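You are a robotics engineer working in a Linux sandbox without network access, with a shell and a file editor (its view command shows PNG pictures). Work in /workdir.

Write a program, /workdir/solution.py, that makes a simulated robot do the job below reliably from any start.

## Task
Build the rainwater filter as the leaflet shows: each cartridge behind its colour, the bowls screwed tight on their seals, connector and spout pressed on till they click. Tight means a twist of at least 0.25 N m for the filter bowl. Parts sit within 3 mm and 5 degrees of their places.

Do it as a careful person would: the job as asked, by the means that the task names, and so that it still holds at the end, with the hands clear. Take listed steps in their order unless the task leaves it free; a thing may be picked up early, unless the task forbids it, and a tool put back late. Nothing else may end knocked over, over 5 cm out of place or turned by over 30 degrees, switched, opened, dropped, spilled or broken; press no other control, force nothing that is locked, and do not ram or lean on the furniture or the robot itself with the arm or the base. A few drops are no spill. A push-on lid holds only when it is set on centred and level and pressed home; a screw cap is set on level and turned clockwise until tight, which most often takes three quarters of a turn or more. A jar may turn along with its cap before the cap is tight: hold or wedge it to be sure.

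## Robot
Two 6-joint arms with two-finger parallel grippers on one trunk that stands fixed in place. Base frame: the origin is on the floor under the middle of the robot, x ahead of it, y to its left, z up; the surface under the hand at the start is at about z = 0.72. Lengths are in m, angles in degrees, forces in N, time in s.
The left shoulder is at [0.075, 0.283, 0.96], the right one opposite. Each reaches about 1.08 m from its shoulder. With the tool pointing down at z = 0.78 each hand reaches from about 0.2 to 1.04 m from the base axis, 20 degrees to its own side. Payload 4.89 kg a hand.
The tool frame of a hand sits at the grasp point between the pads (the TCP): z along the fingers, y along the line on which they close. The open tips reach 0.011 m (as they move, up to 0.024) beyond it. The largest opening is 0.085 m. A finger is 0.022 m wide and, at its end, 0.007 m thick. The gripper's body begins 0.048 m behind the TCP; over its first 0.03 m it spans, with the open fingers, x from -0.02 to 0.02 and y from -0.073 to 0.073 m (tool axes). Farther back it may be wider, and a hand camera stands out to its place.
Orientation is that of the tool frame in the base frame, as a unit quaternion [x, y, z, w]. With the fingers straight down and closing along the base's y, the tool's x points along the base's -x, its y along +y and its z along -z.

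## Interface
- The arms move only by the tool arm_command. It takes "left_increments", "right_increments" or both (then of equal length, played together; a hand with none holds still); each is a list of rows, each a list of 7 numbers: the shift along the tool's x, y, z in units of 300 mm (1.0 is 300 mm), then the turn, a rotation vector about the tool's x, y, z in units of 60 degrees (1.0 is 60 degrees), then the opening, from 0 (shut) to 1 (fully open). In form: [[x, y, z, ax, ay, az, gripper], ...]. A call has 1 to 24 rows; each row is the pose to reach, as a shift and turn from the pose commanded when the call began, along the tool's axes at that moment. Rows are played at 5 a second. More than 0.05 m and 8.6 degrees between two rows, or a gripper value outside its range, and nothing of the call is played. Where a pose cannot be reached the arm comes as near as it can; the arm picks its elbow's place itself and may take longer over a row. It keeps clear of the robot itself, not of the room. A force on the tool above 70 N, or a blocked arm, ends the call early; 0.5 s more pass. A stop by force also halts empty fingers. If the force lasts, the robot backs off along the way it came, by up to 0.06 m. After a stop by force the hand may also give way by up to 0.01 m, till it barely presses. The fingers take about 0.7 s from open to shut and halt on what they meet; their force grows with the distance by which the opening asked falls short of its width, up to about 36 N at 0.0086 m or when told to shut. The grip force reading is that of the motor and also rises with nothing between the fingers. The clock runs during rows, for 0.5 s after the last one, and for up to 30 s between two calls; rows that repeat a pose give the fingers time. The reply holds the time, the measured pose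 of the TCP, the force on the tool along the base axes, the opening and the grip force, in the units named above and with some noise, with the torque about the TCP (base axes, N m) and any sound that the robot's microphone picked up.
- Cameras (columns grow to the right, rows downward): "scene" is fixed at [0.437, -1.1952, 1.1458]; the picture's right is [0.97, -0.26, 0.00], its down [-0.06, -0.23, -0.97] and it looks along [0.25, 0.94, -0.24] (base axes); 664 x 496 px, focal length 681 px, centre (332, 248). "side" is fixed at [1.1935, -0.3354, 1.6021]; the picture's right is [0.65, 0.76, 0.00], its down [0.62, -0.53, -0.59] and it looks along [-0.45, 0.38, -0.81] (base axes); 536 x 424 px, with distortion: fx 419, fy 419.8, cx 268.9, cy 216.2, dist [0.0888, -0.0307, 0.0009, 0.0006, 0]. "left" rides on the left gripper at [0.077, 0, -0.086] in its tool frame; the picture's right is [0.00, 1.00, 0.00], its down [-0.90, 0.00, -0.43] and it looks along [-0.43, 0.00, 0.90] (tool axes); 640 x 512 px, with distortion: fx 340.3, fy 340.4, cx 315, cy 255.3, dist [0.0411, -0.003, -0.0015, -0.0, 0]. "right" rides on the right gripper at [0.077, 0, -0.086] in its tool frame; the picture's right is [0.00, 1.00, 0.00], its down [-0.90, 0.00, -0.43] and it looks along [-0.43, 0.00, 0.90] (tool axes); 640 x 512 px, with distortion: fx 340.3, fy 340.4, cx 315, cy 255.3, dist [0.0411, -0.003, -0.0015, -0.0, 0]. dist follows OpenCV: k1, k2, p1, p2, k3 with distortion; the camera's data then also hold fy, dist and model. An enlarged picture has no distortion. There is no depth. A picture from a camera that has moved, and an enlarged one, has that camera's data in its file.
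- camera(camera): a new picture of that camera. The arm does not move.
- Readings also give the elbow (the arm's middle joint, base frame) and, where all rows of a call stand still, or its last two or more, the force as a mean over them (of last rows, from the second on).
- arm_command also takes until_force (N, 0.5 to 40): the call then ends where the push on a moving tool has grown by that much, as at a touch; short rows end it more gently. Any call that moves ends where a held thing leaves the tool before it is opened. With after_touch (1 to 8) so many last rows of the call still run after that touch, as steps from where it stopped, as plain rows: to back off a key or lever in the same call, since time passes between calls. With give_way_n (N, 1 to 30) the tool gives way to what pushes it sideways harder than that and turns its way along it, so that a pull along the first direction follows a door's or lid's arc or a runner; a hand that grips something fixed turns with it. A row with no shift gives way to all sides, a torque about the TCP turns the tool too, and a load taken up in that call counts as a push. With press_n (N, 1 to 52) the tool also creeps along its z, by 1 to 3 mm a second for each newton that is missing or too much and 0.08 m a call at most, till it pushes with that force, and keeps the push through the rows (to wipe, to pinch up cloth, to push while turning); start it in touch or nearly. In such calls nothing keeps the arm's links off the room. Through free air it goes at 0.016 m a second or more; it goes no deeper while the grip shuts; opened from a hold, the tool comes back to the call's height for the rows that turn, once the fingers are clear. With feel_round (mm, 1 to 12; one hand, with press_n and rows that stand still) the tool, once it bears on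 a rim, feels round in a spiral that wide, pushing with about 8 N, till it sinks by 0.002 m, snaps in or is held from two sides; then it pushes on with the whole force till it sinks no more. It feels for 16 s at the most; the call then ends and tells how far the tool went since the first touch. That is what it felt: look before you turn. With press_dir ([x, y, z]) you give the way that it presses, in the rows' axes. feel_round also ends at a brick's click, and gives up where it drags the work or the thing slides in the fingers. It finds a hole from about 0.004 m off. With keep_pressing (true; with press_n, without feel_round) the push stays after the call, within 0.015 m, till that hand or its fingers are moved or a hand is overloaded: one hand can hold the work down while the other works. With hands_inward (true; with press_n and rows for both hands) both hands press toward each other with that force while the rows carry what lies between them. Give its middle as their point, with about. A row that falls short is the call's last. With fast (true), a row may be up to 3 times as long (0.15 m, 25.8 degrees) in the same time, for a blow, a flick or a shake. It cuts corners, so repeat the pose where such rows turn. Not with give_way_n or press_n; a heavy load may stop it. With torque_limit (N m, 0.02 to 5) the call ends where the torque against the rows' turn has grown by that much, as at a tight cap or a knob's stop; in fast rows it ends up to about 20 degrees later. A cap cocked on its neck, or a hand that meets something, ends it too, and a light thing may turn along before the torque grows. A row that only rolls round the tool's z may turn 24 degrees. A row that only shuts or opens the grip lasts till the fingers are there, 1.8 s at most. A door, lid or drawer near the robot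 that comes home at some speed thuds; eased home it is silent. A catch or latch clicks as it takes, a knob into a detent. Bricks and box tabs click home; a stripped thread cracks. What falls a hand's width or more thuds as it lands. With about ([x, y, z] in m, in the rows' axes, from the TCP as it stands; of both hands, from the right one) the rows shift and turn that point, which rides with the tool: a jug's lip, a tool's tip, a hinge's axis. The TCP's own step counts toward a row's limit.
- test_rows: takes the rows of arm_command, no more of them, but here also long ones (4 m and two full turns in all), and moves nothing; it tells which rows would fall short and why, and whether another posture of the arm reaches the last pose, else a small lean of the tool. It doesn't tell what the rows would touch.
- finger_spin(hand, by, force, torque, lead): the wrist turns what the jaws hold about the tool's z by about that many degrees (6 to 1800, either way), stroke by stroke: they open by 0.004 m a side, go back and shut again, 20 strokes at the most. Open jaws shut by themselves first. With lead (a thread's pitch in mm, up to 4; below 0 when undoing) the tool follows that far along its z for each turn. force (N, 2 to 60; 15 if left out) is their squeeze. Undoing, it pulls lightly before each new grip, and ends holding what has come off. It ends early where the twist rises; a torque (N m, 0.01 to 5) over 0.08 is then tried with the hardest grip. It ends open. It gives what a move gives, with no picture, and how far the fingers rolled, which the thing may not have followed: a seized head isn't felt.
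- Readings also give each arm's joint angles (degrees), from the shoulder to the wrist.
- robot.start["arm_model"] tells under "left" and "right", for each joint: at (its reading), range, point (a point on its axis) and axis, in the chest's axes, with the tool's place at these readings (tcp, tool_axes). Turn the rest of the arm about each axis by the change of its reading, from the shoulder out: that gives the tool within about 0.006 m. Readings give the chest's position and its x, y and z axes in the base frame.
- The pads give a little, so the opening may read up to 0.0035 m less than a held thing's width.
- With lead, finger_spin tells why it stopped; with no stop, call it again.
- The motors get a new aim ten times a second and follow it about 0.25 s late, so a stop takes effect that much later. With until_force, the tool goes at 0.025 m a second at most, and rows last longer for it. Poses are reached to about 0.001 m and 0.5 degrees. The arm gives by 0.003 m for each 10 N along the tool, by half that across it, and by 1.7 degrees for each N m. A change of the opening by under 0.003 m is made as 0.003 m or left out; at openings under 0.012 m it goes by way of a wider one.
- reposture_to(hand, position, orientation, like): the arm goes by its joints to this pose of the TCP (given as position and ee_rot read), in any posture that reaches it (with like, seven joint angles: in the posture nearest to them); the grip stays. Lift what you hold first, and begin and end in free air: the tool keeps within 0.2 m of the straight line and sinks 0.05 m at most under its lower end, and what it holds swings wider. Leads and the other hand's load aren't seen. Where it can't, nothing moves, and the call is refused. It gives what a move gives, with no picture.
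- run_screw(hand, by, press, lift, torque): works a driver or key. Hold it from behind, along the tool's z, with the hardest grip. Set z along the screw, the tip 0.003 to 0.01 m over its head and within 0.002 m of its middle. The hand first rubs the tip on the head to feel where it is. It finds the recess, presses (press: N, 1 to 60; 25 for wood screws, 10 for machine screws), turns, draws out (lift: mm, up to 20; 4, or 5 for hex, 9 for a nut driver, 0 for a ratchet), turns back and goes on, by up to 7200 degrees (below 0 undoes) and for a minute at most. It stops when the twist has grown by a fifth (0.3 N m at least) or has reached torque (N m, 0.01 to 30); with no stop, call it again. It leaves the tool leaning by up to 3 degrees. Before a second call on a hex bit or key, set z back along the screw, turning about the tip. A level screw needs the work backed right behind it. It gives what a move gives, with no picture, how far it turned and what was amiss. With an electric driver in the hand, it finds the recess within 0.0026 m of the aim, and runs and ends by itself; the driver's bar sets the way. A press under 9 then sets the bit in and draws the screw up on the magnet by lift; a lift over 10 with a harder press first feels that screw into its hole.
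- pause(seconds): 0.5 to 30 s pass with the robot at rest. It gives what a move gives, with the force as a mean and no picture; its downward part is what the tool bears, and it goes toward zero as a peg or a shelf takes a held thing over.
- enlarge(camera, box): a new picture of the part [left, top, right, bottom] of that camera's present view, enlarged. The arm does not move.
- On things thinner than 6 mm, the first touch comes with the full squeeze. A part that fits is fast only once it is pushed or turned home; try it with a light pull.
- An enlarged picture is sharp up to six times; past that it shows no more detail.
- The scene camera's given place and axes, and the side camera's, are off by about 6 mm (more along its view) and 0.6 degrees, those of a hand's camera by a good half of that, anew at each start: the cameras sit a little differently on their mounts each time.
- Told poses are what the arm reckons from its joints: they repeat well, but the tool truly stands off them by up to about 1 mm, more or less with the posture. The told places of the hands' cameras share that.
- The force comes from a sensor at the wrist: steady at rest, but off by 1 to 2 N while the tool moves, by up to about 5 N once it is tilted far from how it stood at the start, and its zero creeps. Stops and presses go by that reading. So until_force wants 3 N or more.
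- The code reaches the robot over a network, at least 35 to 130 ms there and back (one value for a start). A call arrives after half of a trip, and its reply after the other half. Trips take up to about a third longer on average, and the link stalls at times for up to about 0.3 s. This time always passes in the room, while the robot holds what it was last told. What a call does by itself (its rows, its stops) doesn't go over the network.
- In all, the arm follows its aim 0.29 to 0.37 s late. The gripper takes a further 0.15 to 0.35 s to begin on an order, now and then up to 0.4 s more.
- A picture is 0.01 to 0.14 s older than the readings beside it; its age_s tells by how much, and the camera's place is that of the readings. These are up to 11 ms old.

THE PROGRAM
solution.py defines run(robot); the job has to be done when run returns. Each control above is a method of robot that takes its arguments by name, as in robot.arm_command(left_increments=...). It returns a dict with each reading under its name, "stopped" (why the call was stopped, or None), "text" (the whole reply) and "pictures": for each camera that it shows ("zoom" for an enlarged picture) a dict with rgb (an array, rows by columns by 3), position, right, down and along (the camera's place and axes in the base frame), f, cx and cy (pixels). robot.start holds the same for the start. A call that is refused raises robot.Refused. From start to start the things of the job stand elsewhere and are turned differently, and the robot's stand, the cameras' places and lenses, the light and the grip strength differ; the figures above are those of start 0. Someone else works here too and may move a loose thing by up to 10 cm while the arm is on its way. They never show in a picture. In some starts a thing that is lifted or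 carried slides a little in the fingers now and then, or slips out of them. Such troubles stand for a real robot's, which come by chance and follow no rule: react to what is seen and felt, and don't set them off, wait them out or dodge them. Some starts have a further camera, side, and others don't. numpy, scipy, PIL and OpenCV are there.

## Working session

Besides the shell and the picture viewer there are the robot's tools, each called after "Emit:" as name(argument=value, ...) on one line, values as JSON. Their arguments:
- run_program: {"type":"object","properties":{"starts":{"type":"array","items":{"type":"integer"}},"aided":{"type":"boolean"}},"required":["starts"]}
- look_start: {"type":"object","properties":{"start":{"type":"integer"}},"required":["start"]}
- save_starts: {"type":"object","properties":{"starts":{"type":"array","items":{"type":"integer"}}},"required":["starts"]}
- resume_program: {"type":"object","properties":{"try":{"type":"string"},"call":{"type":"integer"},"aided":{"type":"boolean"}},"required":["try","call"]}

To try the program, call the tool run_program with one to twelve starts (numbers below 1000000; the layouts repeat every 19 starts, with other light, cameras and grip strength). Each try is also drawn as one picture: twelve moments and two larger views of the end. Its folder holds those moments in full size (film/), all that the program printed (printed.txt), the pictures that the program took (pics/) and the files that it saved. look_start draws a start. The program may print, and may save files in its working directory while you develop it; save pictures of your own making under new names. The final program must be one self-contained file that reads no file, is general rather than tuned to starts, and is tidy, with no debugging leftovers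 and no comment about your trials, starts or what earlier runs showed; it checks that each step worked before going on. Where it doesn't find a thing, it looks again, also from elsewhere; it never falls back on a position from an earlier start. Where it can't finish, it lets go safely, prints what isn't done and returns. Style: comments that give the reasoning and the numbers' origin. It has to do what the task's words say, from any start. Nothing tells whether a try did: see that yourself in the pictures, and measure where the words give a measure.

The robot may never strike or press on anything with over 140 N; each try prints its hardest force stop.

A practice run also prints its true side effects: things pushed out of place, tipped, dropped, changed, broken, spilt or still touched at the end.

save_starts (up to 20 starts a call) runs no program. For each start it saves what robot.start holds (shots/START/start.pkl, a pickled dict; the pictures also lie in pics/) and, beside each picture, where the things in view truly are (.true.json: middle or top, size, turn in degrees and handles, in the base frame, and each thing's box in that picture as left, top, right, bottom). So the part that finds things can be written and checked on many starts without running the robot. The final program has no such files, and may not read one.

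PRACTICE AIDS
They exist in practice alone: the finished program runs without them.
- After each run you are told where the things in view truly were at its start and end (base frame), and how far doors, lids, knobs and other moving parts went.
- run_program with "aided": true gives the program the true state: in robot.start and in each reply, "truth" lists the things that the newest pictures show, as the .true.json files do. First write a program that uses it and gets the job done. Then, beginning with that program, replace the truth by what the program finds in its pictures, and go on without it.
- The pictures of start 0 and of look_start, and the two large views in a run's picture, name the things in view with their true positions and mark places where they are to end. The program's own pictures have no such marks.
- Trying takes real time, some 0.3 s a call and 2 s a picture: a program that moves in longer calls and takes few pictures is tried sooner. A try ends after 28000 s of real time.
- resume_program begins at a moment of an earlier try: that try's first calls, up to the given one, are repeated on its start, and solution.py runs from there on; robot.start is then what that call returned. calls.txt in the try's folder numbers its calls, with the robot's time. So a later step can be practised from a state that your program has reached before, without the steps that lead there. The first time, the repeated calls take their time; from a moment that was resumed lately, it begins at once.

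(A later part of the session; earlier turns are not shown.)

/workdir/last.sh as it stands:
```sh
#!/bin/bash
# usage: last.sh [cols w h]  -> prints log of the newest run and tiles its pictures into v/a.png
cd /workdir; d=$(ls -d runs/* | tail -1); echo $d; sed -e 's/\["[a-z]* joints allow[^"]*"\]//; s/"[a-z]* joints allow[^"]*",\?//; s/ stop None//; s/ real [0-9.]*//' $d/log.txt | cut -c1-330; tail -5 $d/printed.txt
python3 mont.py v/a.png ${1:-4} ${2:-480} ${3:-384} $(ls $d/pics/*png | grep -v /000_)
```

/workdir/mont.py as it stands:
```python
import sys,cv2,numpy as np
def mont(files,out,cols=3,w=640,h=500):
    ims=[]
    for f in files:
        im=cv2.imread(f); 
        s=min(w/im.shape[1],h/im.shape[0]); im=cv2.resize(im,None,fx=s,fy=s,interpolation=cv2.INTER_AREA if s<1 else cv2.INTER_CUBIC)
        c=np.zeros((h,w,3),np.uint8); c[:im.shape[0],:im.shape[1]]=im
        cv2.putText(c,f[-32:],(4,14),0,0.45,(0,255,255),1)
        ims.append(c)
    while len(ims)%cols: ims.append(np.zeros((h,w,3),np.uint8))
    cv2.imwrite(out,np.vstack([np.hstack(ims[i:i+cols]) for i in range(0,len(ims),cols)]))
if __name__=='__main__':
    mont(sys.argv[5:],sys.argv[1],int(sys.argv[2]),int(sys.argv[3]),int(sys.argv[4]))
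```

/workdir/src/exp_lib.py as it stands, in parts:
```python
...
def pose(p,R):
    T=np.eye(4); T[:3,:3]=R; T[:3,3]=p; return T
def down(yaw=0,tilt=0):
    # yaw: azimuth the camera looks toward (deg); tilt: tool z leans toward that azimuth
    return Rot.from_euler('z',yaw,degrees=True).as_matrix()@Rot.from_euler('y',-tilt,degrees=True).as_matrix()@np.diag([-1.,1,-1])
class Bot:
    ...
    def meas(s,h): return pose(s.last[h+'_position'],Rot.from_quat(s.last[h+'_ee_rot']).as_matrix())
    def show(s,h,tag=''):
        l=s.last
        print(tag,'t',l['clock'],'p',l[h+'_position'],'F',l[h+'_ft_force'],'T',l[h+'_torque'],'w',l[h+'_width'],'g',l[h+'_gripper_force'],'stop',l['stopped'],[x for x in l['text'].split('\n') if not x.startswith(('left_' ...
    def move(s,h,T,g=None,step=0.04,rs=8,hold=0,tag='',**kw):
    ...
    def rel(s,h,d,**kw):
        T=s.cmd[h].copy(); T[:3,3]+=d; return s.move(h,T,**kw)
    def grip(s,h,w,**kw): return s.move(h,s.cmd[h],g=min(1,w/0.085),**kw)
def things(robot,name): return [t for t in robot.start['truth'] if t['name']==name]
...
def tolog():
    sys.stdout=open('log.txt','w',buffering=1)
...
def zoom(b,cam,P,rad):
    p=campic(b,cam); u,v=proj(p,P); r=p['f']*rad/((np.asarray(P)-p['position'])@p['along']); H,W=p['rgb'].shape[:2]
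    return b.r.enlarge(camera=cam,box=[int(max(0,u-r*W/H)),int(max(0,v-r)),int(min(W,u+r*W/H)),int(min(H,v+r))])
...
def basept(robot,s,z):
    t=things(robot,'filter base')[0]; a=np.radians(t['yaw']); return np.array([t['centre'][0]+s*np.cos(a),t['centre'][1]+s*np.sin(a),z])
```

```bash
/workdir/last.sh
```

```text
runs/007_start5
 t 2.7 p [0.627, -0.2499, 0.8] F [0.3, 0.0, 0.5] T [-0.01, 0.04, 0.02] w 0.0723 g 0.0 
 t 4.4 p [0.6272, -0.25, 0.7494] F [-0.1, -0.2, 0.6] T [0.03, -0.01, 0.01] w 0.0723 g 0.0 
 t 6.5 p [0.6272, -0.25, 0.7495] F [0.1, 0.0, 0.6] T [0.01, 0.02, 0.01] w 0.0624 g 0.0 
 t 8.5 p [0.6272, -0.25, 0.7495] F [-0.1, -0.1, 0.4] T [0.02, -0.01, 0.01] w 0.0585 g 0.4 
 t 10.5 p [0.6272, -0.25, 0.7496] F [0.0, 0.2, 0.8] T [-0.01, 0.01, 0.0] w 0.0528 g 0.4 
 t 12.2 p [0.6272, -0.25, 0.7497] F [0.0, 0.1, 0.2] T [-0.01, -0.01, 0.01] w 0.0476 g 1.0 
 t 14.2 p [0.6272, -0.25, 0.7497] F [0.1, 0.2, 0.2] T [-0.02, 0.0, 0.02] w 0.0699 g 0.0 
 t 15.9 p [0.6271, -0.25, 0.7497] F [0.1, -0.1, 0.6] T [0.02, 0.04, 0.01] w 0.0572 g 0.9 
 t 17.2 p [0.627, -0.25, 0.8299] F [0.3, 0.1, 0.1] T [-0.01, 0.04, -0.02] w 0.0567 g 0.0 
   truth bowl seal [0.542, -0.261, 0.735] [0.06, 0.06, 0.005] -83.0 0 [0.733, 0.738]
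   truth bowl seal [0.627, -0.25, 0.75] [0.06, 0.06, 0.005] -82.0 1 [0.747, 0.753]
   truth bowl seal [0.711, -0.239, 0.735] [0.06, 0.06, 0.005] -83.0 0 [0.733, 0.738]
   truth seal rest [0.627, -0.25, 0.726] [0.25, 0.07, 0.013] 7.0 0 [0.72, 0.733]
 t 19.4 p [0.7011, -0.0768, 0.8295] F [0.1, 0.3, 0.8] T [-0.04, 0.01, 0.0] w 0.0567 g 0.0 
   truth bowl seal [0.542, -0.261, 0.735] [0.06, 0.06, 0.005] -83.0 0 [0.733, 0.738]
   truth bowl seal [0.627, -0.25, 0.735] [0.06, 0.06, 0.005] -82.0 0 [0.733, 0.738]
   truth bowl seal [0.711, -0.239, 0.735] [0.06, 0.06, 0.005] -83.0 0 [0.733, 0.738]
   truth seal rest [0.627, -0.25, 0.726] [0.25, 0.07, 0.013] 7.0 0 [0.72, 0.733]
 t 20.8 p [0.7014, -0.077, 0.7953] F [0.4, 0.5, 0.4] T [-0.06, 0.06, 0.02] w 0.0567 g 0.1 
   truth bowl seal [0.542, -0.261, 0.735] [0.06, 0.06, 0.005] -83.0 0 [0.733, 0.738]
   truth bowl seal [0.627, -0.25, 0.735] [0.06, 0.06, 0.005] -82.0 0 [0.733, 0.738]
   truth bowl seal [0.711, -0.239, 0.735] [0.06, 0.06, 0.005] -83.0 0 [0.733, 0.738]
   truth seal rest [0.627, -0.25, 0.726] [0.25, 0.07, 0.013] 7.0 0 [0.72, 0.733]
 t 23.8 p [0.7012, -0.0772, 0.7698] F [0.1, 0.1, 1.0] T [-0.01, 0.02, 0.01] w 0.0567 g 0.2 stop stopped in row 11 (right hand): the force on the tool changed by as much as was asked; the commanded pose now lies on the row's line, as far along as the tool got [ "stopped in row 11 (right hand): the force on the tool changed by as 
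   truth bowl seal [0.542, -0.261, 0.735] [0.06, 0.06, 0.005] -83.0 0 [0.733, 0.738]
   truth bowl seal [0.627, -0.25, 0.735] [0.06, 0.06, 0.005] -82.0 0 [0.733, 0.738]
   truth bowl seal [0.711, -0.239, 0.735] [0.06, 0.06, 0.005] -83.0 0 [0.733, 0.738]
   truth seal rest [0.627, -0.25, 0.726] [0.25, 0.07, 0.013] 7.0 0 [0.72, 0.733]
 t 25.8 p [0.7012, -0.0772, 0.7698] F [0.5, 0.0, 0.3] T [0.01, 0.06, 0.02] w 0.0699 g 0.0 
 t 26.9 p [0.7014, -0.0771, 0.8296] F [0.1, 0.0, 0.3] T [-0.01, 0.01, -0.01] w 0.0699 g 0.1 
   truth bowl seal [0.542, -0.261, 0.735] [0.06, 0.06, 0.005] -83.0 0 [0.733, 0.738]
   truth bowl seal [0.627, -0.25, 0.735] [0.06, 0.06, 0.005] -82.0 0 [0.733, 0.738]
   truth bowl seal [0.711, -0.239, 0.735] [0.06, 0.06, 0.005] -83.0 0 [0.733, 0.738]
   truth seal rest [0.627, -0.25, 0.726] [0.25, 0.07, 0.013] 7.0 0 [0.72, 0.733]
```

View /workdir/v/a.png

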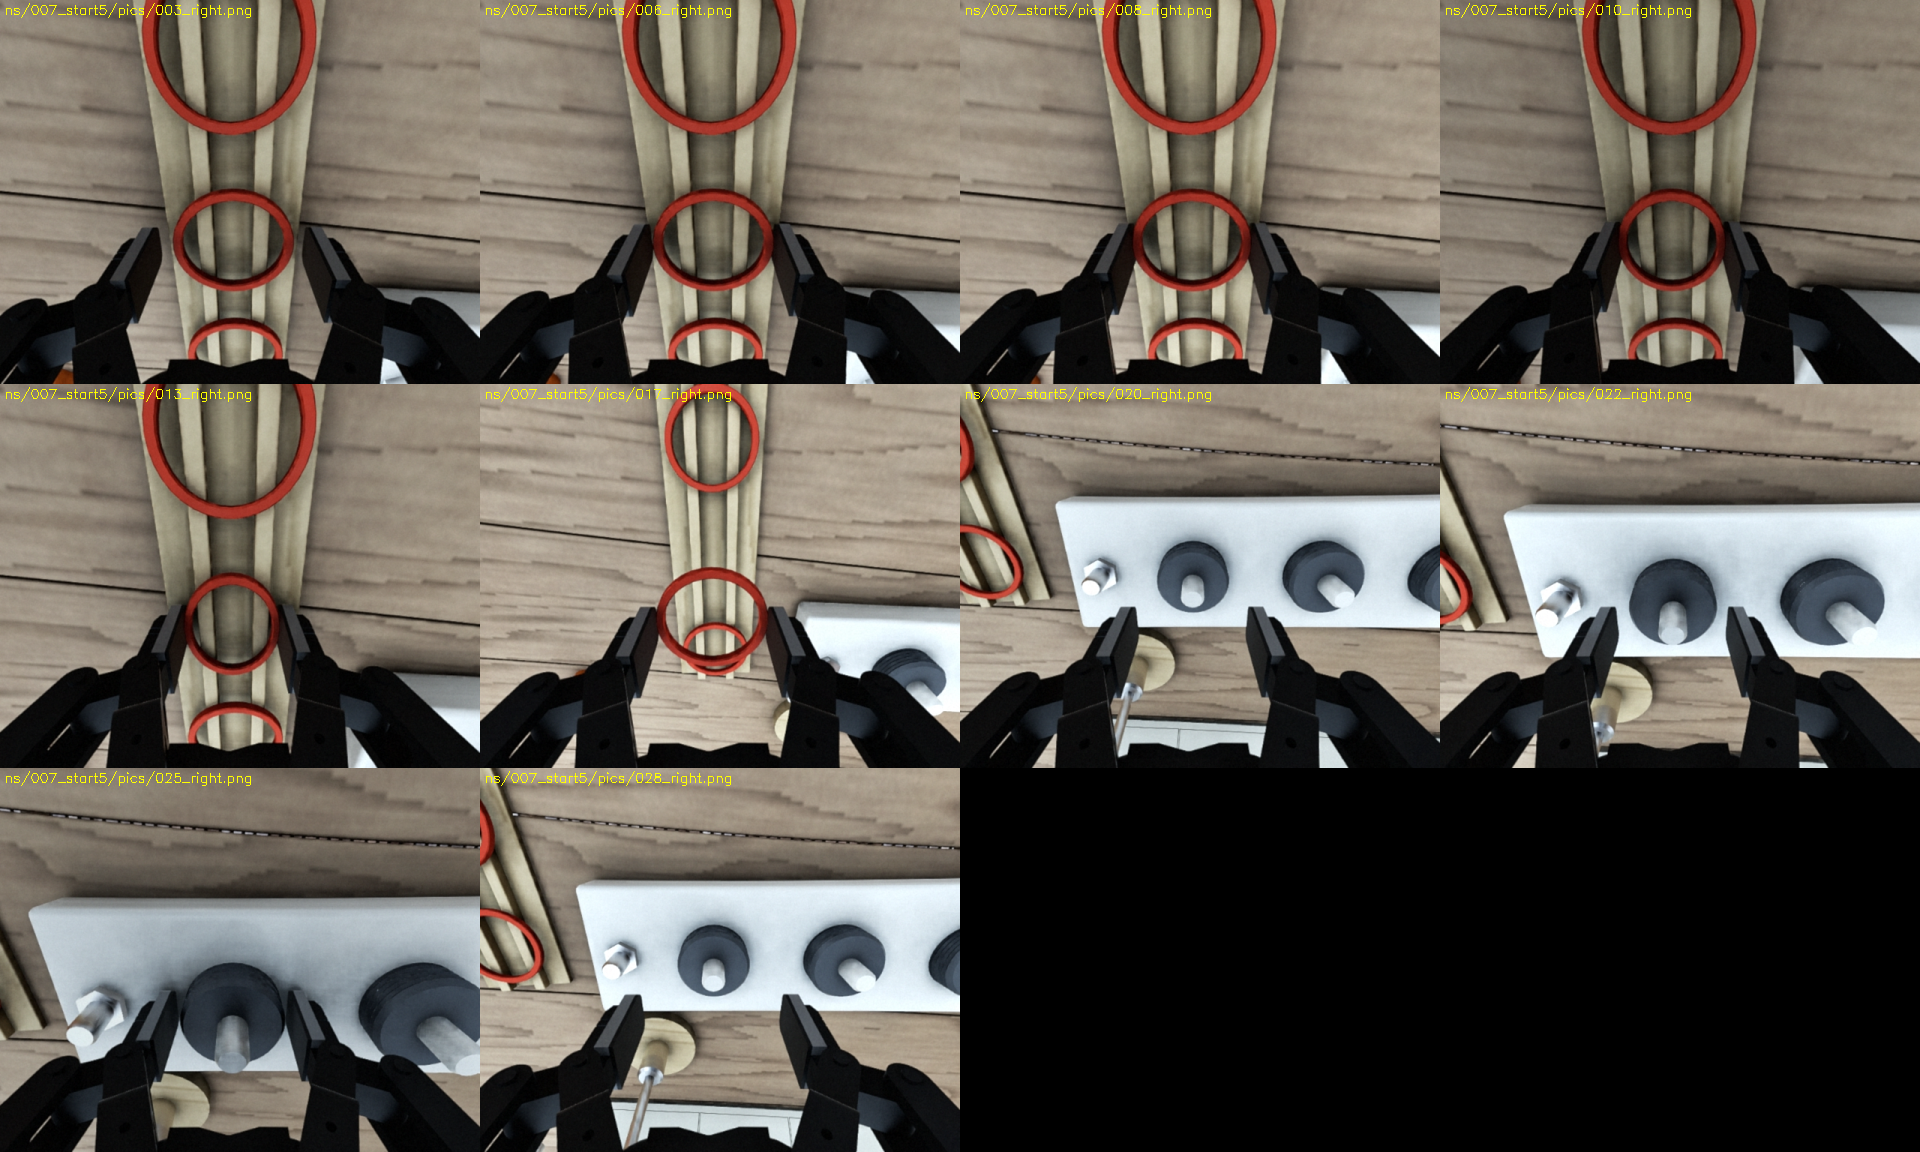

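```bash
cd /workdir; cat > solution.py <<'E'
import sys,os; sys.path.insert(0,'/workdir/src')
from exp_lib import *
def run(robot):
    tolog()
    b=Bot(robot); h='right'
    S=things(robot,'bowl seal')
    def tr():
        r=robot.camera(camera=h); print('   ',[(t['centre'],t['tilt']) for t in r['truth'] if t['name']=='bowl seal'])
    # 1: outside grip at 52 mm
    c=np.array(S[1]['centre'])
    b.move(h,pose([c[0],c[1],0.80],down(7)),g=0.072/0.085)
    b.move(h,pose([c[0],c[1],0.7515],down(7)),hold=1,step=0.02)
    b.grip(h,0.052,hold=3)
    b.rel(h,[0,0,0.08],hold=1,step=0.02)
    b.move(h,pose(basept(robot,-0.09,0.83),down(4)),hold=2); tr()
    b.rel(h,[0,0,-0.0425],hold=2,step=0.01); tr()
    b.grip(h,0.063,hold=3); tr(); b.grip(h,0.07,hold=1); b.rel(h,[0,0,0.06]); tr()
    # 2: wall grip, ring to the tool's +y side
    c=np.array(S[0]['centre']); R=down(7); off=-R[:,1]*0.02775
    b.move(h,pose(np.array([c[0],c[1],0.80])+off,R),g=0.016/0.085)
    b.move(h,pose(np.array([c[0],c[1],0.756])+off,R),hold=1,step=0.02); tr()
    b.grip(h,0.0,hold=3); tr()
    b.rel(h,[0,0,0.08],hold=1,step=0.02)
    R=down(4); off=-R[:,1]*0.02775
    b.move(h,pose(basept(robot,0,0.84)+off,R),hold=2); tr()
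    b.rel(h,[0,0,-0.046],hold=2,step=0.01); tr()
    b.grip(h,0.012,hold=3); tr(); b.rel(h,[0,0,0.06]); tr()
    # 3: outside grip at 52 mm, 2 mm off
    c=np.array(S[2]['centre'])
    b.move(h,pose([c[0],c[1],0.85],down(7)),g=0.072/0.085)
    b.move(h,pose([c[0],c[1],0.7515],down(7)),hold=1,step=0.02)
    b.grip(h,0.052,hold=3)
    b.rel(h,[0,0,0.1],hold=1,step=0.02)
    b.move(h,pose(basept(robot,0.09,0.85)+[0.002,0,0],down(4)),hold=2)
    b.rel(h,[0,0,-0.0625],hold=2,step=0.01); tr()
    b.grip(h,0.063,hold=3); tr(); b.grip(h,0.07,hold=1); b.rel(h,[0,0,0.06]); tr()
E
```

```text
(no output)
```

Emit:
run_program(starts=[5], aided=true)

```text
start 5: the program ran to its end; ended at 51 s after 39 calls; force stops 0; side effects: none; picture: runs/008_start5/film.png
truly, at the start (base frame, m): filter base middle [0.695, 0.013, 0.754], turned 94.0 degrees; bowl seal middle [0.542, -0.261, 0.735], turned -83.0 degrees; white cartridge middle [0.783, 0.259, 0.77], turned 88.0 degrees; bowl seal middle [0.627, -0.25, 0.735], turned -83.0 degrees; blue cartridge middle [0.565, 0.186, 0.77], turned -54.0 degrees; bowl seal middle [0.711, -0.239, 0.735], turned -83.0 degrees; black cartridge middle [0.68, 0.278, 0.77], turned -68.0 degrees; filter bowl middle [0.585, 0.372, 0.78], turned -127.0 degrees; filter bowl middle [0.7, 0.371, 0.78], turned -119.0 degrees; filter bowl middle [0.859, 0.409, 0.78], turned -85.0 degrees; hose connector middle [0.779, -0.365, 0.748], turned 111.0 degrees; swivel spout middle [0.808, -0.149, 0.798], turned -93.0 degrees; seal rest middle [0.627, -0.25, 0.726], turned 7.0 degrees; spout stand middle [0.81, -0.124, 0.735], turned -93.0 degrees
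truly, at the end (base frame, m): filter base middle [0.695, 0.013, 0.754], turned 94.0 degrees; bowl seal middle [0.695, 0.013, 0.752], turned -84.0 degrees; white cartridge middle [0.783, 0.259, 0.77], turned 88.0 degrees; bowl seal middle [0.628, -0.252, 0.735], turned -82.0 degrees; blue cartridge middle [0.565, 0.186, 0.77], turned -54.0 degrees; bowl seal middle [0.712, -0.242, 0.735], turned -79.0 degrees; black cartridge middle [0.68, 0.278, 0.77], turned -68.0 degrees; filter bowl middle [0.585, 0.372, 0.78], turned -127.0 degrees; filter bowl middle [0.7, 0.371, 0.78], turned -119.0 degrees; filter bowl middle [0.859, 0.409, 0.78], turned -85.0 degrees; hose connector middle [0.779, -0.365, 0.748], turned 111.0 degrees; swivel spout middle [0.808, -0.149, 0.798], turned -93.0 degrees; spout stand middle [0.81, -0.124, 0.735], turned -93.0 degrees; filter leaflet middle [0.997, 0.021, 0.853], turned -90.0 degrees; seal rest middle [0.627, -0.251, 0.726], turned 8.0 degrees
```

```bash
/workdir/last.sh 5 400 320
```

```text
runs/008_start5
 t 2.3 p [0.627, -0.2502, 0.8003] F [0.2, 0.6, 0.1] T [-0.09, 0.01, 0.02] w 0.0723 g 0.1 
 t 3.8 p [0.6268, -0.25, 0.7515] F [0.3, 0.2, 0.3] T [-0.03, 0.04, 0.02] w 0.0723 g 0.0 
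 t 6.5 p [0.6268, -0.25, 0.7515] F [0.4, 0.5, 0.2] T [-0.08, 0.05, 0.01] w 0.0528 g 0.9 
 t 8.3 p [0.6266, -0.25, 0.8318] F [0.2, 0.2, -0.4] T [-0.03, 0.03, -0.01] w 0.0525 g 0.1 
 t 10.4 p [0.7015, -0.0769, 0.8304] F [-0.1, -0.1, 0.2] T [0.01, -0.02, 0.01] w 0.0525 g 0.1 
    [([0.542, -0.261, 0.735], 0), ([0.627, -0.25, 0.735], 0), ([0.711, -0.239, 0.735], 0)]
 t 12.5 p [0.7017, -0.0771, 0.7875] F [0.4, 0.6, 0.0] T [-0.09, 0.05, 0.0] w 0.0525 g 0.0 
    [([0.542, -0.261, 0.735], 0), ([0.627, -0.25, 0.735], 0), ([0.711, -0.239, 0.735], 0)]
 t 14.5 p [0.7017, -0.0771, 0.7875] F [0.7, 0.3, 0.2] T [-0.05, 0.09, 0.0] w 0.0632 g 0.1 
    [([0.542, -0.261, 0.735], 0), ([0.627, -0.25, 0.735], 0), ([0.711, -0.239, 0.735], 0)]
 t 16.1 p [0.7017, -0.0771, 0.7876] F [0.7, 0.4, 0.1] T [-0.07, 0.09, 0.01] w 0.0705 g 0.1 
 t 17.2 p [0.7016, -0.077, 0.8475] F [0.2, -0.2, -0.5] T [0.03, 0.02, -0.01] w 0.0705 g 0.1 
    [([0.542, -0.261, 0.735], 0), ([0.627, -0.25, 0.735], 0), ([0.711, -0.239, 0.735], 0)]
 t 19.4 p [0.5457, -0.289, 0.7998] F [0.2, 0.2, 0.2] T [-0.03, 0.03, 0.01] w 0.0164 g 0.1 
 t 20.9 p [0.5452, -0.2887, 0.7574] F [-1.2, 0.0, 5.5] T [0.0, 0.03, 0.01] w 0.0161 g 0.0 
    [([0.542, -0.261, 0.735], 0), ([0.627, -0.25, 0.735], 0), ([0.711, -0.239, 0.735], 0)]
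 t 22.9 p [0.5452, -0.2883, 0.7573] F [-0.4, 1.2, 3.8] T [0.09, 0.05, 0.01] w 0.0068 g 30.5 
    [([0.541, -0.262, 0.737], 3), ([0.628, -0.252, 0.735], 0), ([0.711, -0.239, 0.735], 0)]
 t 24.7 p [0.5451, -0.2884, 0.8356] F [-0.1, -0.2, -0.4] T [0.03, -0.02, -0.01] w 0.0068 g 30.7 
 t 27.4 p [0.6971, -0.0146, 0.8407] F [-0.2, -0.3, 0.2] T [0.04, -0.05, -0.01] w 0.0068 g 30.1 
    [([0.695, 0.011, 0.82], 3), ([0.628, -0.252, 0.735], 0), ([0.711, -0.239, 0.735], 0)]
 t 29.6 p [0.6968, -0.0148, 0.7941] F [0.0, 0.4, 0.5] T [-0.06, -0.01, 0.01] w 0.0068 g 30.0 
    [([0.695, 0.011, 0.773], 3), ([0.628, -0.252, 0.735], 0), ([0.711, -0.239, 0.735], 0)]
 t 31.6 p [0.6968, -0.0149, 0.7941] F [0.3, 0.4, 0.8] T [-0.05, 0.04, 0.01] w 0.012 g 0.0 
    [([0.695, 0.013, 0.752], 0), ([0.628, -0.252, 0.735], 0), ([0.711, -0.239, 0.735], 0)]
 t 32.7 p [0.697, -0.015, 0.8537] F [0.1, 0.0, -0.5] T [0.0, 0.01, -0.01] w 0.012 g 0.2 
    [([0.695, 0.013, 0.752], 0), ([0.628, -0.252, 0.735], 0), ([0.711, -0.239, 0.735], 0)]
 t 34.7 p [0.7112, -0.2391, 0.8504] F [0.3, 0.4, -0.3] T [-0.08, 0.05, 0.0] w 0.0728 g 0.0 
 t 36.6 p [0.7114, -0.2388, 0.7519] F [0.2, -0.1, 1.0] T [0.03, 0.02, 0.02] w 0.0728 g 0.1 
 t 38.7 p [0.7115, -0.2388, 0.7521] F [-0.1, -0.2, 1.3] T [0.03, 0.02, 0.01] w 0.0512 g 0.9 
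 t 40.6 p [0.7111, -0.2389, 0.8516] F [0.2, 0.4, -0.2] T [-0.06, 0.03, 0.01] w 0.0507 g 0.0 
 t 43.5 p [0.6906, 0.1023, 0.8506] F [0.0, -0.4, 0.4] T [0.05, -0.02, 0.01] w 0.0507 g 0.1 
 t 46.0 p [0.6909, 0.1027, 0.7877] F [0.2, 0.1, 0.3] T [0.0, 0.01, 0.01] w 0.0507 g 0.0 
    [([0.695, 0.013, 0.752], 0), ([0.628, -0.252, 0.735], 0), ([0.712, -0.242, 0.735], 0)]
 t 48.0 p [0.6909, 0.1027, 0.7877] F [0.7, -0.2, 0.1] T [0.04, 0.08, 0.0] w 0.0637 g 0.0 
    [([0.695, 0.013, 0.752], 0), ([0.628, -0.252, 0.735], 0), ([0.712, -0.242, 0.735], 0)]
 t 49.6 p [0.6909, 0.1027, 0.7878] F [0.5, 0.2, 0.1] T [-0.02, 0.05, 0.0] w 0.0707 g 0.0 
 t 50.7 p [0.6911, 0.1028, 0.8477] F [0.6, 0.2, -0.4] T [-0.04, 0.06, 0.0] w 0.0707 g 0.1 
    [([0.695, 0.013, 0.752], 0), ([0.628, -0.252, 0.735], 0), ([0.712, -0.242, 0.735], 0)]
```

View /workdir/v/a.png

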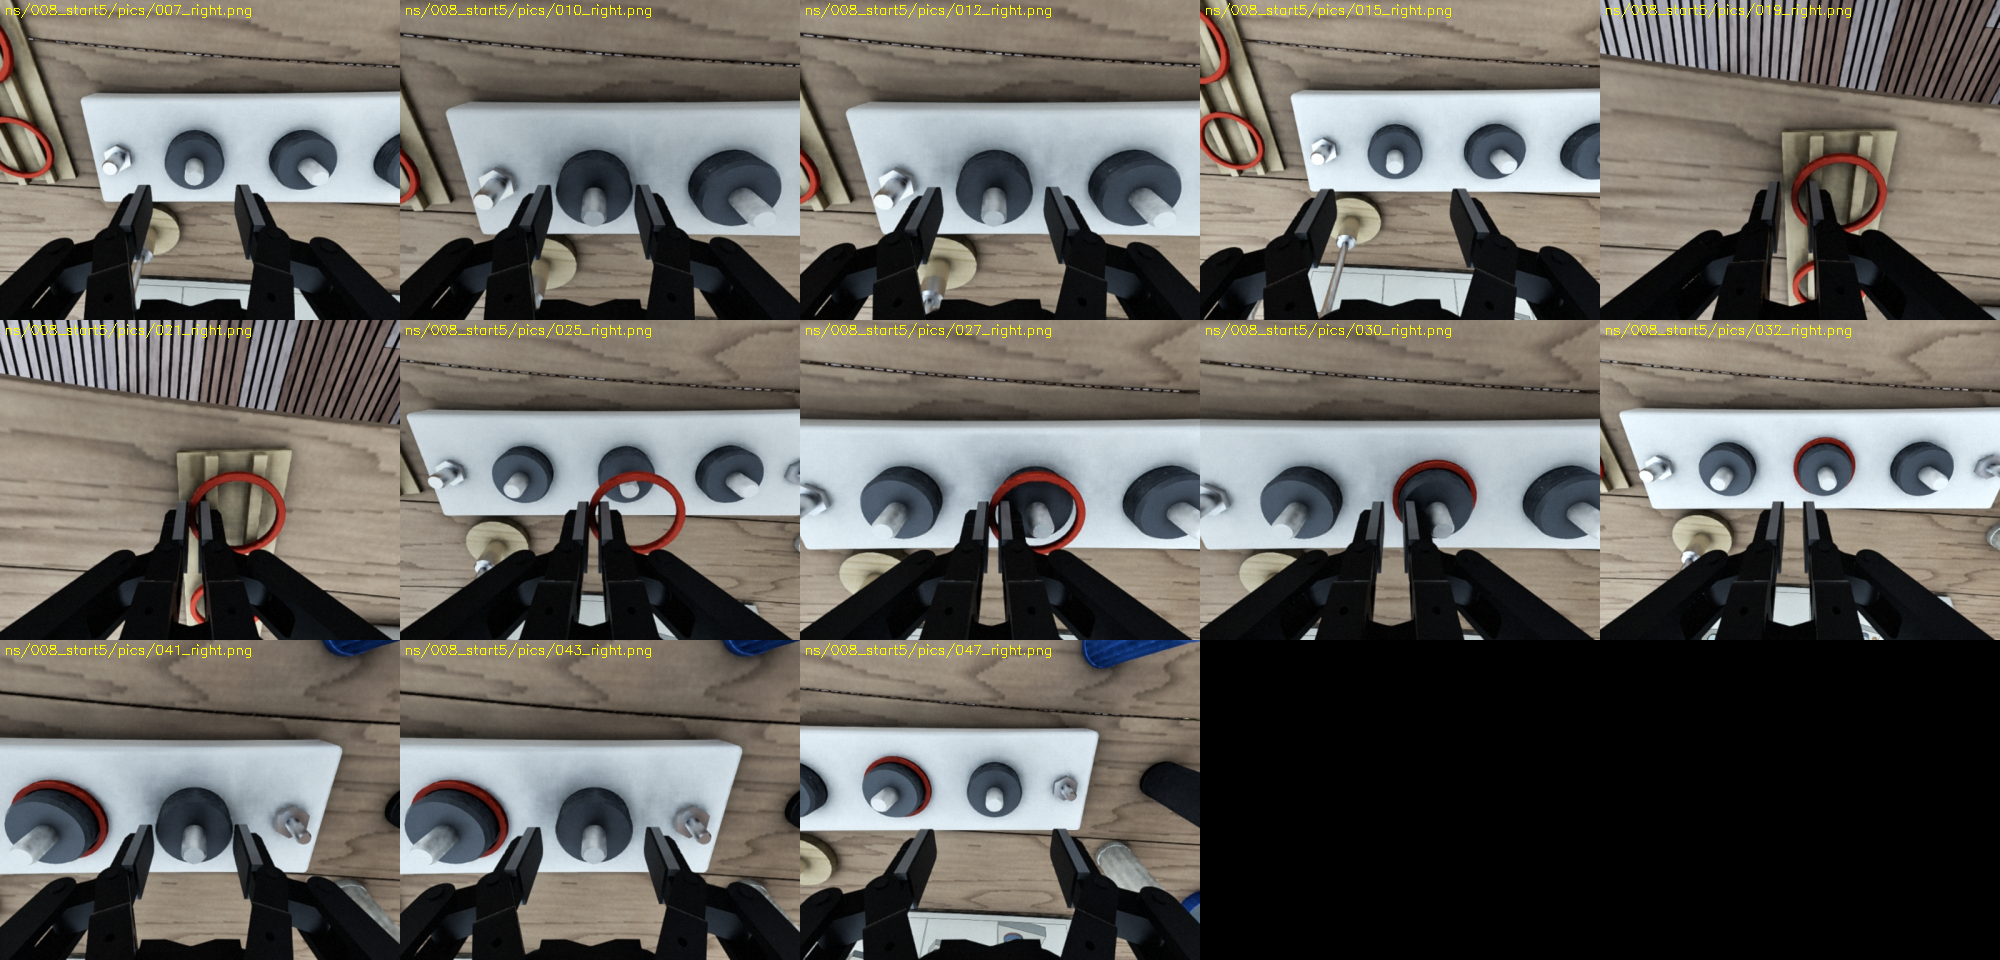

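```bash
cd /workdir; cat > solution.py <<'E'
import sys,os; sys.path.insert(0,'/workdir/src')
from exp_lib import *
def run(robot):
    tolog()
    b=Bot(robot); h='right'
    S=things(robot,'bowl seal')
    def tr(n,cam=None):
        r=robot.camera(camera=cam or h); print('   ',[(t['centre'],t['yaw'],t['tilt']) for t in r['truth'] if n in t['name'] or t['name']=='filter base'])
    so=sys.stdout; sys.stdout=open('/dev/null','w')
    for k,s in enumerate((-0.09,0,0.09)):
        c=np.array(S[k]['centre']); R=down(7); off=-R[:,1]*0.0265
        b.move(h,pose(np.array([c[0],c[1],0.85])+off,R),g=0.016/0.085)
        b.move(h,pose(np.array([c[0],c[1],0.758])+off,R),hold=1,step=0.02)
        b.grip(h,0.0,hold=1)
        b.rel(h,[0,0,0.09],step=0.03)
        R=down(4); off=-R[:,1]*0.0265
        b.move(h,pose(basept(robot,s,0.84)+off,R))
        b.rel(h,[0,0,-0.046],hold=1,step=0.02)
        b.grip(h,0.012,hold=1); b.rel(h,[0,0,0.07])
    b.move(h,pose([0.6,-0.3,1.0],down(0)))
    sys.stdout=so
    h='left'
    for k,(n,s) in enumerate((('white',-0.09),('blue',0),('black',0.09))):
        c=np.array(things(robot,n+' cartridge')[0]['centre']); R=down(4 if k!=2 else 60)
        b.move(h,pose([c[0],c[1],0.97],R),g=0.06/0.085)
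        b.move(h,pose([c[0],c[1],0.815],R)); b.grip(h,0,hold=1); b.rel(h,[0,0,0.17]); R=down(4)
        b.move(h,pose(basept(robot,s,0.985)+[0.001*k,0,0],R))
        b.rel(h,[0,0,-0.095],hold=1)
        if k==0: tr(n)
        b.rel(h,[0,0,-0.035],step=0.003,until_force=5)
        b.move(h,b.cmd[h],hold=8,press_n=10)
        b.grip(h,0.06,hold=1); b.rel(h,[0,0,0.12]); tr(n)
    for k,s in enumerate((-0.09,0,0.09)):
        c=np.array(things(robot,'filter bowl')[k]['centre']); R=down(80)
        b.move(h,pose([c[0],c[1],0.97],R),g=0.08/0.085)
        b.move(h,pose([c[0],c[1],0.83],R)); b.grip(h,0,hold=1); b.rel(h,[0,0,0.19]); R=down(4)
        b.move(h,pose(basept(robot,s,1.02)+[0.001*k,0,0],R))
        if k==0: tr('bowl')
        b.rel(h,[0,0,-0.13],hold=1,step=0.02)
        if k==0: tr('filter bowl')
        b.rel(h,[0,0,-0.03],step=0.003,until_force=5); tr('filter bowl','scene')
        if k<2:
            for i in range(2):
                t=time.time(); b.last=robot.finger_spin(hand=h,by=1080,force=20,torque=0.4,lead=3); b.show(h,'spin %.0f'%(time.time()-t)); tr('filter bowl','scene')
                if 'twist' in b.last['text']: break
            b.cmd[h]=b.meas(h); b.g[h]=b.last[h+'_width']/0.085
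        else:
            for i in range(24):
                T=b.cmd[h]@pose([0,0,0],Rot.from_euler('z',30,degrees=True).as_matrix())
                b.move(h,T,press_n=6,torque_limit=0.45)
                if b.last['stopped']: break
                if i%4==3:
                    b.grip(h,0.07,hold=1); b.move(h,b.cmd[h]@pose([0,0,0],Rot.from_euler('z',-120,degrees=True).as_matrix()),rs=20); b.grip(h,0,hold=1)
            tr('filter bowl','scene')
        b.grip(h,0.075,hold=1); b.rel(h,[0,0,0.12])
    b.move(h,pose([0.6,0.35,1.05],down(0)))
    zoom(b,'scene',basept(robot,0,0.8),0.1)
E
```

```text
(no output)
```

Emit:
run_program(starts=[5], aided=true)

```text
start 5: the program ran to its end; ended at 412 s after 144 calls; force stops 0; side effects: none; picture: runs/009_start5/film.png
truly, at the start (base frame, m): filter base middle [0.695, 0.013, 0.754], turned 94.0 degrees; bowl seal middle [0.542, -0.261, 0.735], turned -83.0 degrees; white cartridge middle [0.783, 0.259, 0.77], turned 88.0 degrees; bowl seal middle [0.627, -0.25, 0.735], turned -83.0 degrees; blue cartridge middle [0.565, 0.186, 0.77], turned -54.0 degrees; bowl seal middle [0.711, -0.239, 0.735], turned -83.0 degrees; black cartridge middle [0.68, 0.278, 0.77], turned -68.0 degrees; filter bowl middle [0.585, 0.372, 0.78], turned -127.0 degrees; filter bowl middle [0.7, 0.371, 0.78], turned -119.0 degrees; filter bowl middle [0.859, 0.409, 0.78], turned -85.0 degrees; hose connector middle [0.779, -0.365, 0.748], turned 111.0 degrees; swivel spout middle [0.808, -0.149, 0.798], turned -93.0 degrees; seal rest middle [0.627, -0.25, 0.726], turned 7.0 degrees; spout stand middle [0.81, -0.124, 0.735], turned -93.0 degrees
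truly, at the end (base frame, m): filter base middle [0.695, 0.013, 0.754], turned 93.0 degrees; bowl seal middle [0.7, -0.077, 0.752], turned -84.0 degrees; white cartridge middle [0.701, -0.077, 0.818], turned 87.0 degrees; bowl seal middle [0.694, 0.013, 0.752], turned -86.0 degrees; blue cartridge middle [0.695, 0.013, 0.818], turned -55.0 degrees; bowl seal middle [0.689, 0.103, 0.752], turned -85.0 degrees; black cartridge middle [0.689, 0.103, 0.818], turned -125.0 degrees; filter bowl middle [0.7, -0.077, 0.815], turned 146.0 degrees; filter bowl middle [0.695, 0.013, 0.815], turned 161.0 degrees; filter bowl middle [0.689, 0.103, 0.818], turned -162.0 degrees; hose connector middle [0.779, -0.365, 0.748], turned 111.0 degrees; swivel spout middle [0.808, -0.149, 0.798], turned -93.0 degrees; seal rest middle [0.627, -0.25, 0.726], turned 7.0 degrees; spout stand middle [0.81, -0.124, 0.735], turned -93.0 degrees
```

```bash
cd /workdir; ./last.sh 5 400 320 | grep -vE "F \[-?0\.[0-9], -?0\.[0-9], -?[01]\.[0-9]\].* g 0\.[0-9] $" | sed 's/stopped in row \([0-9]*\) ([a-z]* hand): the force on the tool changed.*/TOUCH \1/'
```

```text
runs/009_start5
 t 50.0 p [0.783, 0.2589, 0.8145] F [-0.1, 0.0, -0.3] T [-0.01, -0.01, 0.02] w 0.0395 g 31.2 
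 t 51.8 p [0.7829, 0.2587, 0.9853] F [-0.3, -0.2, -1.3] T [0.03, -0.03, 0.02] w 0.0395 g 30.9 
 t 54.3 p [0.7017, -0.0767, 0.9848] F [-0.1, 0.6, -0.7] T [-0.09, -0.01, 0.02] w 0.0395 g 31.1 
 t 55.8 p [0.7017, -0.077, 0.8903] F [-0.6, 0.2, -0.5] T [-0.03, -0.07, 0.02] w 0.0395 g 30.6 
    [([0.695, 0.013, 0.754], 94.0, 0), ([0.701, -0.077, 0.845], 88.0, 0)]
 t 58.9 p [0.7016, -0.0768, 0.8628] F [0.0, 0.4, 0.2] T [-0.08, -0.03, 0.0] w 0.0395 g 30.4 stop TOUCH 12
 t 61.4 p [0.7017, -0.0768, 0.8627] F [-2.4, 1.7, 11.5] T [-0.03, 0.08, -0.02] w 0.0395 g 31.2 
    [([0.695, 0.013, 0.754], 94.0, 0), ([0.701, -0.077, 0.818], 88.0, 0)]
 t 70.2 p [0.5642, 0.1857, 0.8098] F [0.1, 0.4, 0.6] T [-0.06, 0.03, 0.04] w 0.04 g 31.0 
 t 71.9 p [0.5642, 0.1856, 0.9802] F [0.1, 0.1, -0.1] T [-0.03, 0.02, 0.01] w 0.04 g 29.9 
 t 73.8 p [0.6963, 0.0124, 0.9791] F [-0.1, 0.1, -0.5] T [-0.03, -0.02, 0.02] w 0.04 g 30.8 
 t 75.3 p [0.6956, 0.0126, 0.884] F [-0.6, 0.5, -0.8] T [-0.08, -0.08, 0.03] w 0.04 g 30.9 
 t 78.3 p [0.695, 0.0129, 0.858] F [-0.1, 0.2, 0.5] T [-0.03, -0.01, 0.02] w 0.04 g 30.7 stop TOUCH 12
 t 80.8 p [0.695, 0.0128, 0.858] F [-2.6, 1.4, 10.3] T [0.02, 0.04, 0.03] w 0.04 g 31.1 
    [([0.695, 0.013, 0.754], 94.0, 0), ([0.695, 0.013, 0.818], -54.0, 0)]
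 t 89.6 p [0.6798, 0.2784, 0.8105] F [-0.2, 0.9, 0.1] T [-0.11, 0.0, 0.02] w 0.0395 g 30.8 
 t 91.3 p [0.6799, 0.2782, 0.9803] F [0.0, -0.1, -1.0] T [0.0, 0.0, 0.02] w 0.0395 g 30.9 
 t 93.5 p [0.6921, 0.1027, 0.98] F [-0.5, -0.1, -1.1] T [-0.01, -0.05, 0.03] w 0.0395 g 30.8 
 t 95.0 p [0.6912, 0.1029, 0.8857] F [0.0, 0.1, -0.5] T [-0.02, 0.0, 0.03] w 0.0395 g 30.6 
 t 97.9 p [0.6906, 0.1026, 0.8591] F [-0.5, 0.7, 0.5] T [-0.11, 0.05, 0.02] w 0.0395 g 31.6 stop TOUCH 12
 t 100.4 p [0.6906, 0.1026, 0.859] F [-3.0, 1.6, 8.5] T [-0.11, 0.06, 0.03] w 0.0395 g 31.2 
    [([0.695, 0.013, 0.754], 94.0, 0), ([0.689, 0.103, 0.818], -124.0, 0)]
 t 110.4 p [0.5865, 0.373, 0.8247] F [0.3, 0.3, -0.1] T [-0.05, 0.05, 0.03] w 0.0577 g 30.7 
 t 112.1 p [0.5854, 0.3727, 1.0145] F [0.1, 0.0, -1.6] T [0.0, 0.01, 0.02] w 0.0577 g 30.5 
 t 115.2 p [0.7008, -0.0765, 1.0163] F [0.2, 0.2, -0.8] T [-0.02, 0.03, 0.0] w 0.0577 g 30.9 
    [([0.695, 0.013, 0.754], 94.0, 0), ([0.7, -0.077, 0.752], -83.0, 0), ([0.694, 0.013, 0.752], -86.0, 0), ([0.688, 0.102, 0.752], -85.0, 0), ([0.7, -0.077, 0.971], 156.0, 0), ([0.7, 0.371, 0.78], -119.0, 0), ([0.859, 0.409, 0.78], -85.0, 0)]
 t 117.6 p [0.7008, -0.0765, 0.8858] F [0.0, 0.7, -0.9] T [-0.11, 0.03, 0.01] w 0.0577 g 30.6 
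    [([0.695, 0.013, 0.754], 94.0, 0), ([0.7, -0.077, 0.841], 157.0, 0), ([0.7, 0.371, 0.78], -119.0, 0), ([0.859, 0.409, 0.78], -85.0, 0)]
 t 120.1 p [0.7016, -0.0768, 0.8688] F [0.4, 0.4, 1.4] T [-0.1, 0.02, 0.01] w 0.0577 g 30.8 stop TOUCH 9
    [([0.694, 0.013, 0.754], 94.0, 0), ([0.701, -0.077, 0.824], 156.0, 0), ([0.7, 0.371, 0.78], -119.0, 0), ([0.859, 0.409, 0.78], -85.0, 0)]
spin 220 t 186.9 p [0.7001, -0.0769, 0.8612] F [0.0, 0.1, 0.3] T [-0.03, 0.01, 0.01] w 0.072 g 0.1 ['fingers rolled: 1080.0', 'strokes: 7']
    [([0.694, 0.013, 0.754], 94.0, 0), ([0.7, -0.077, 0.815], 156.0, 0), ([0.7, 0.371, 0.78], -119.0, 0), ([0.859, 0.409, 0.78], -85.0, 0)]
spin 72 t 208.3 p [0.7004, -0.0769, 0.861] F [0.0, 0.2, -0.5] T [-0.04, 0.03, 0.03] w 0.072 g 0.1 stop the twist at the wrist rose to the torque asked for ['fingers rolled: 0.0', 'strokes: 2', 'stopped: the twist at the wrist rose to the torque asked for']
    [([0.694, 0.013, 0.754], 94.0, 0), ([0.7, -0.077, 0.815], 146.0, 0), ([0.7, 0.371, 0.78], -119.0, 0), ([0.859, 0.409, 0.78], -85.0, 0)]
 t 217.7 p [0.7016, 0.371, 0.8294] F [0.1, 0.4, 0.0] T [-0.07, 0.05, 0.02] w 0.058 g 30.8 
 t 219.4 p [0.7015, 0.3715, 1.0196] F [-0.5, 0.3, -1.1] T [-0.02, -0.05, 0.0] w 0.058 g 30.5 
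 t 222.2 p [0.6955, 0.0133, 1.0202] F [0.0, 0.7, -1.1] T [-0.12, -0.01, 0.01] w 0.058 g 30.4 
 t 224.6 p [0.6963, 0.013, 0.8899] F [-0.1, 0.6, -0.5] T [-0.1, 0.0, 0.03] w 0.058 g 30.6 
 t 226.8 p [0.6952, 0.0136, 0.8735] F [-4.1, 1.8, 0.1] T [-0.12, -0.08, 0.0] w 0.058 g 30.8 stop TOUCH 8
    [([0.694, 0.013, 0.754], 94.0, 0), ([0.7, -0.077, 0.815], 146.0, 0), ([0.694, 0.013, 0.824], 165.0, 0), ([0.859, 0.409, 0.78], -85.0, 0)]
spin 247 t 292.5 p [0.6937, 0.013, 0.8648] F [0.5, 0.5, 0.0] T [-0.08, 0.09, 0.01] w 0.072 g 0.1 ['fingers rolled: 1080.0', 'strokes: 7']
    [([0.694, 0.013, 0.754], 94.0, 0), ([0.7, -0.077, 0.815], 146.0, 0), ([0.694, 0.013, 0.815], 165.0, 0), ([0.859, 0.409, 0.78], -85.0, 0)]
spin 74 t 314.7 p [0.6939, 0.0131, 0.8658] F [0.3, 0.7, -0.1] T [-0.09, 0.05, 0.01] w 0.0723 g 0.0 stop the twist at the wrist rose to the torque asked for ['fingers rolled: 5.0', 'strokes: 2', 'stopped: the twist at the wrist rose to the torque asked for']
    [([0.694, 0.013, 0.754], 94.0, 0), ([0.7, -0.077, 0.815], 146.0, 0), ([0.694, 0.013, 0.815], 161.0, 0), ([0.859, 0.409, 0.78], -85.0, 0)]
 t 324.4 p [0.858, 0.4092, 0.8305] F [-0.1, 0.5, 0.8] T [-0.09, -0.03, 0.01] w 0.0572 g 30.6 
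 t 326.2 p [0.8573, 0.4093, 1.02] F [0.2, 0.4, -0.9] T [-0.06, 0.06, -0.02] w 0.0572 g 30.3 
 t 328.9 p [0.6898, 0.1026, 1.0196] F [0.4, 1.0, -1.6] T [-0.14, 0.07, 0.03] w 0.0572 g 30.5 
 t 331.2 p [0.6901, 0.1025, 0.8902] F [-0.2, 0.7, -0.3] T [-0.09, -0.02, 0.02] w 0.0572 g 30.6 
 t 333.3 p [0.6892, 0.1029, 0.8745] F [-2.3, 1.9, 0.5] T [-0.13, 0.05, 0.02] w 0.0572 g 30.2 stop TOUCH 8
    [([0.695, 0.013, 0.754], 93.0, 0), ([0.7, -0.077, 0.815], 146.0, 0), ([0.695, 0.013, 0.815], 161.0, 0), ([0.689, 0.103, 0.824], -163.0, 0)]
 t 334.9 p [0.6893, 0.1029, 0.8742] F [-4.5, 2.6, 5.5] T [-0.12, 0.09, 0.05] w 0.0572 g 30.3 
 t 336.4 p [0.6894, 0.1029, 0.874] F [-4.0, 1.8, 3.5] T [-0.03, 0.07, 0.05] w 0.0572 g 30.5 
 t 337.9 p [0.6895, 0.103, 0.8738] F [-4.8, 2.3, 5.4] T [-0.09, 0.06, 0.05] w 0.0572 g 30.2 
 t 339.4 p [0.6895, 0.103, 0.8736] F [-3.8, 2.1, 2.7] T [-0.09, 0.09, 0.06] w 0.0572 g 30.1 
 t 345.4 p [0.6902, 0.1027, 0.8719] F [-0.1, 0.3, 0.9] T [-0.07, 0.0, 0.03] w 0.0577 g 30.4 
 t 346.9 p [0.6902, 0.1023, 0.8717] F [-0.9, 0.8, 4.9] T [-0.12, 0.07, 0.04] w 0.0577 g 30.4 
 t 348.4 p [0.6901, 0.1022, 0.8714] F [-1.3, 0.9, 6.5] T [-0.07, 0.15, 0.04] w 0.0577 g 30.5 
 t 349.9 p [0.6897, 0.1021, 0.8711] F [-1.7, -0.6, 5.9] T [-0.15, 0.19, 0.05] w 0.0577 g 31.0 
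 t 351.4 p [0.6893, 0.1022, 0.8709] F [-5.3, 0.2, 4.7] T [-0.1, 0.0, 0.04] w 0.0577 g 30.4 
 t 357.6 p [0.6903, 0.1029, 0.8691] F [0.1, 0.4, 0.9] T [-0.07, 0.01, 0.03] w 0.058 g 30.4 
 t 359.1 p [0.6902, 0.1025, 0.8688] F [-0.8, 0.8, 4.4] T [-0.08, 0.11, 0.06] w 0.058 g 30.7 
 t 360.6 p [0.69, 0.1022, 0.8684] F [-2.1, 1.3, 7.0] T [-0.1, 0.1, 0.06] w 0.058 g 31.0 
 t 362.1 p [0.6896, 0.1021, 0.8681] F [-3.0, -1.3, 6.9] T [-0.03, 0.0, 0.06] w 0.058 g 30.8 
 t 363.6 p [0.6892, 0.1023, 0.8681] F [-6.6, -0.6, 7.2] T [0.02, -0.05, 0.04] w 0.058 g 29.8 
 t 369.9 p [0.6904, 0.103, 0.8657] F [0.0, 0.1, 0.4] T [-0.01, 0.03, 0.0] w 0.0572 g 30.5 
 t 371.4 p [0.6904, 0.1025, 0.8654] F [-1.2, 1.6, 6.2] T [-0.38, 0.22, 0.06] w 0.0572 g 30.6 
 t 372.9 p [0.69, 0.1021, 0.8653] F [-1.0, -1.4, 6.4] T [-0.28, 0.25, 0.06] w 0.0572 g 30.5 
 t 374.4 p [0.6896, 0.102, 0.865] F [-0.2, -2.6, 4.2] T [0.09, 0.42, 0.06] w 0.0572 g 30.5 
 t 376.0 p [0.6891, 0.102, 0.8647] F [-3.5, -0.7, 4.7] T [0.0, 0.31, 0.04] w 0.0572 g 30.6 
 t 382.4 p [0.6903, 0.103, 0.863] F [0.1, 0.3, 0.6] T [-0.06, 0.04, -0.01] w 0.0577 g 30.1 
 t 384.0 p [0.6902, 0.1025, 0.8627] F [-1.3, 1.5, 6.3] T [-0.12, 0.07, 0.03] w 0.0577 g 30.8 
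 t 385.5 p [0.69, 0.1022, 0.8625] F [-0.1, 0.7, 4.8] T [-0.08, 0.14, 0.05] w 0.0577 g 30.6 
 t 387.0 p [0.6895, 0.1021, 0.8622] F [-1.0, -1.7, 4.5] T [-0.05, 0.0, 0.04] w 0.0577 g 31.0 
 t 388.5 p [0.6891, 0.1022, 0.8617] F [-4.0, -0.5, 5.0] T [-0.01, 0.04, 0.06] w 0.0577 g 30.5 
 t 394.3 p [0.6901, 0.103, 0.8601] F [-0.3, 0.5, 0.6] T [-0.06, 0.0, 0.01] w 0.058 g 29.7 
 t 395.8 p [0.69, 0.1025, 0.8598] F [-1.3, 0.3, 6.7] T [-0.03, 0.05, 0.04] w 0.058 g 30.3 
 t 397.3 p [0.6897, 0.1022, 0.8596] F [-0.8, 0.8, 6.4] T [-0.07, 0.08, 0.05] w 0.058 g 30.4 
 t 398.8 p [0.6894, 0.1022, 0.859] F [-0.8, -2.0, 5.1] T [-0.03, 0.06, 0.05] w 0.058 g 30.6 
 t 400.3 p [0.6891, 0.1023, 0.8588] F [-4.1, -0.2, 5.4] T [-0.13, 0.01, 0.04] w 0.058 g 30.7 
 t 406.7 p [0.6901, 0.1031, 0.8571] F [0.2, 0.2, 0.7] T [-0.03, 0.05, -0.02] w 0.0572 g 30.6 
    [([0.695, 0.013, 0.754], 93.0, 0), ([0.7, -0.077, 0.815], 146.0, 0), ([0.695, 0.013, 0.815], 161.0, 0), ([0.689, 0.103, 0.818], -162.0, 0)]
```

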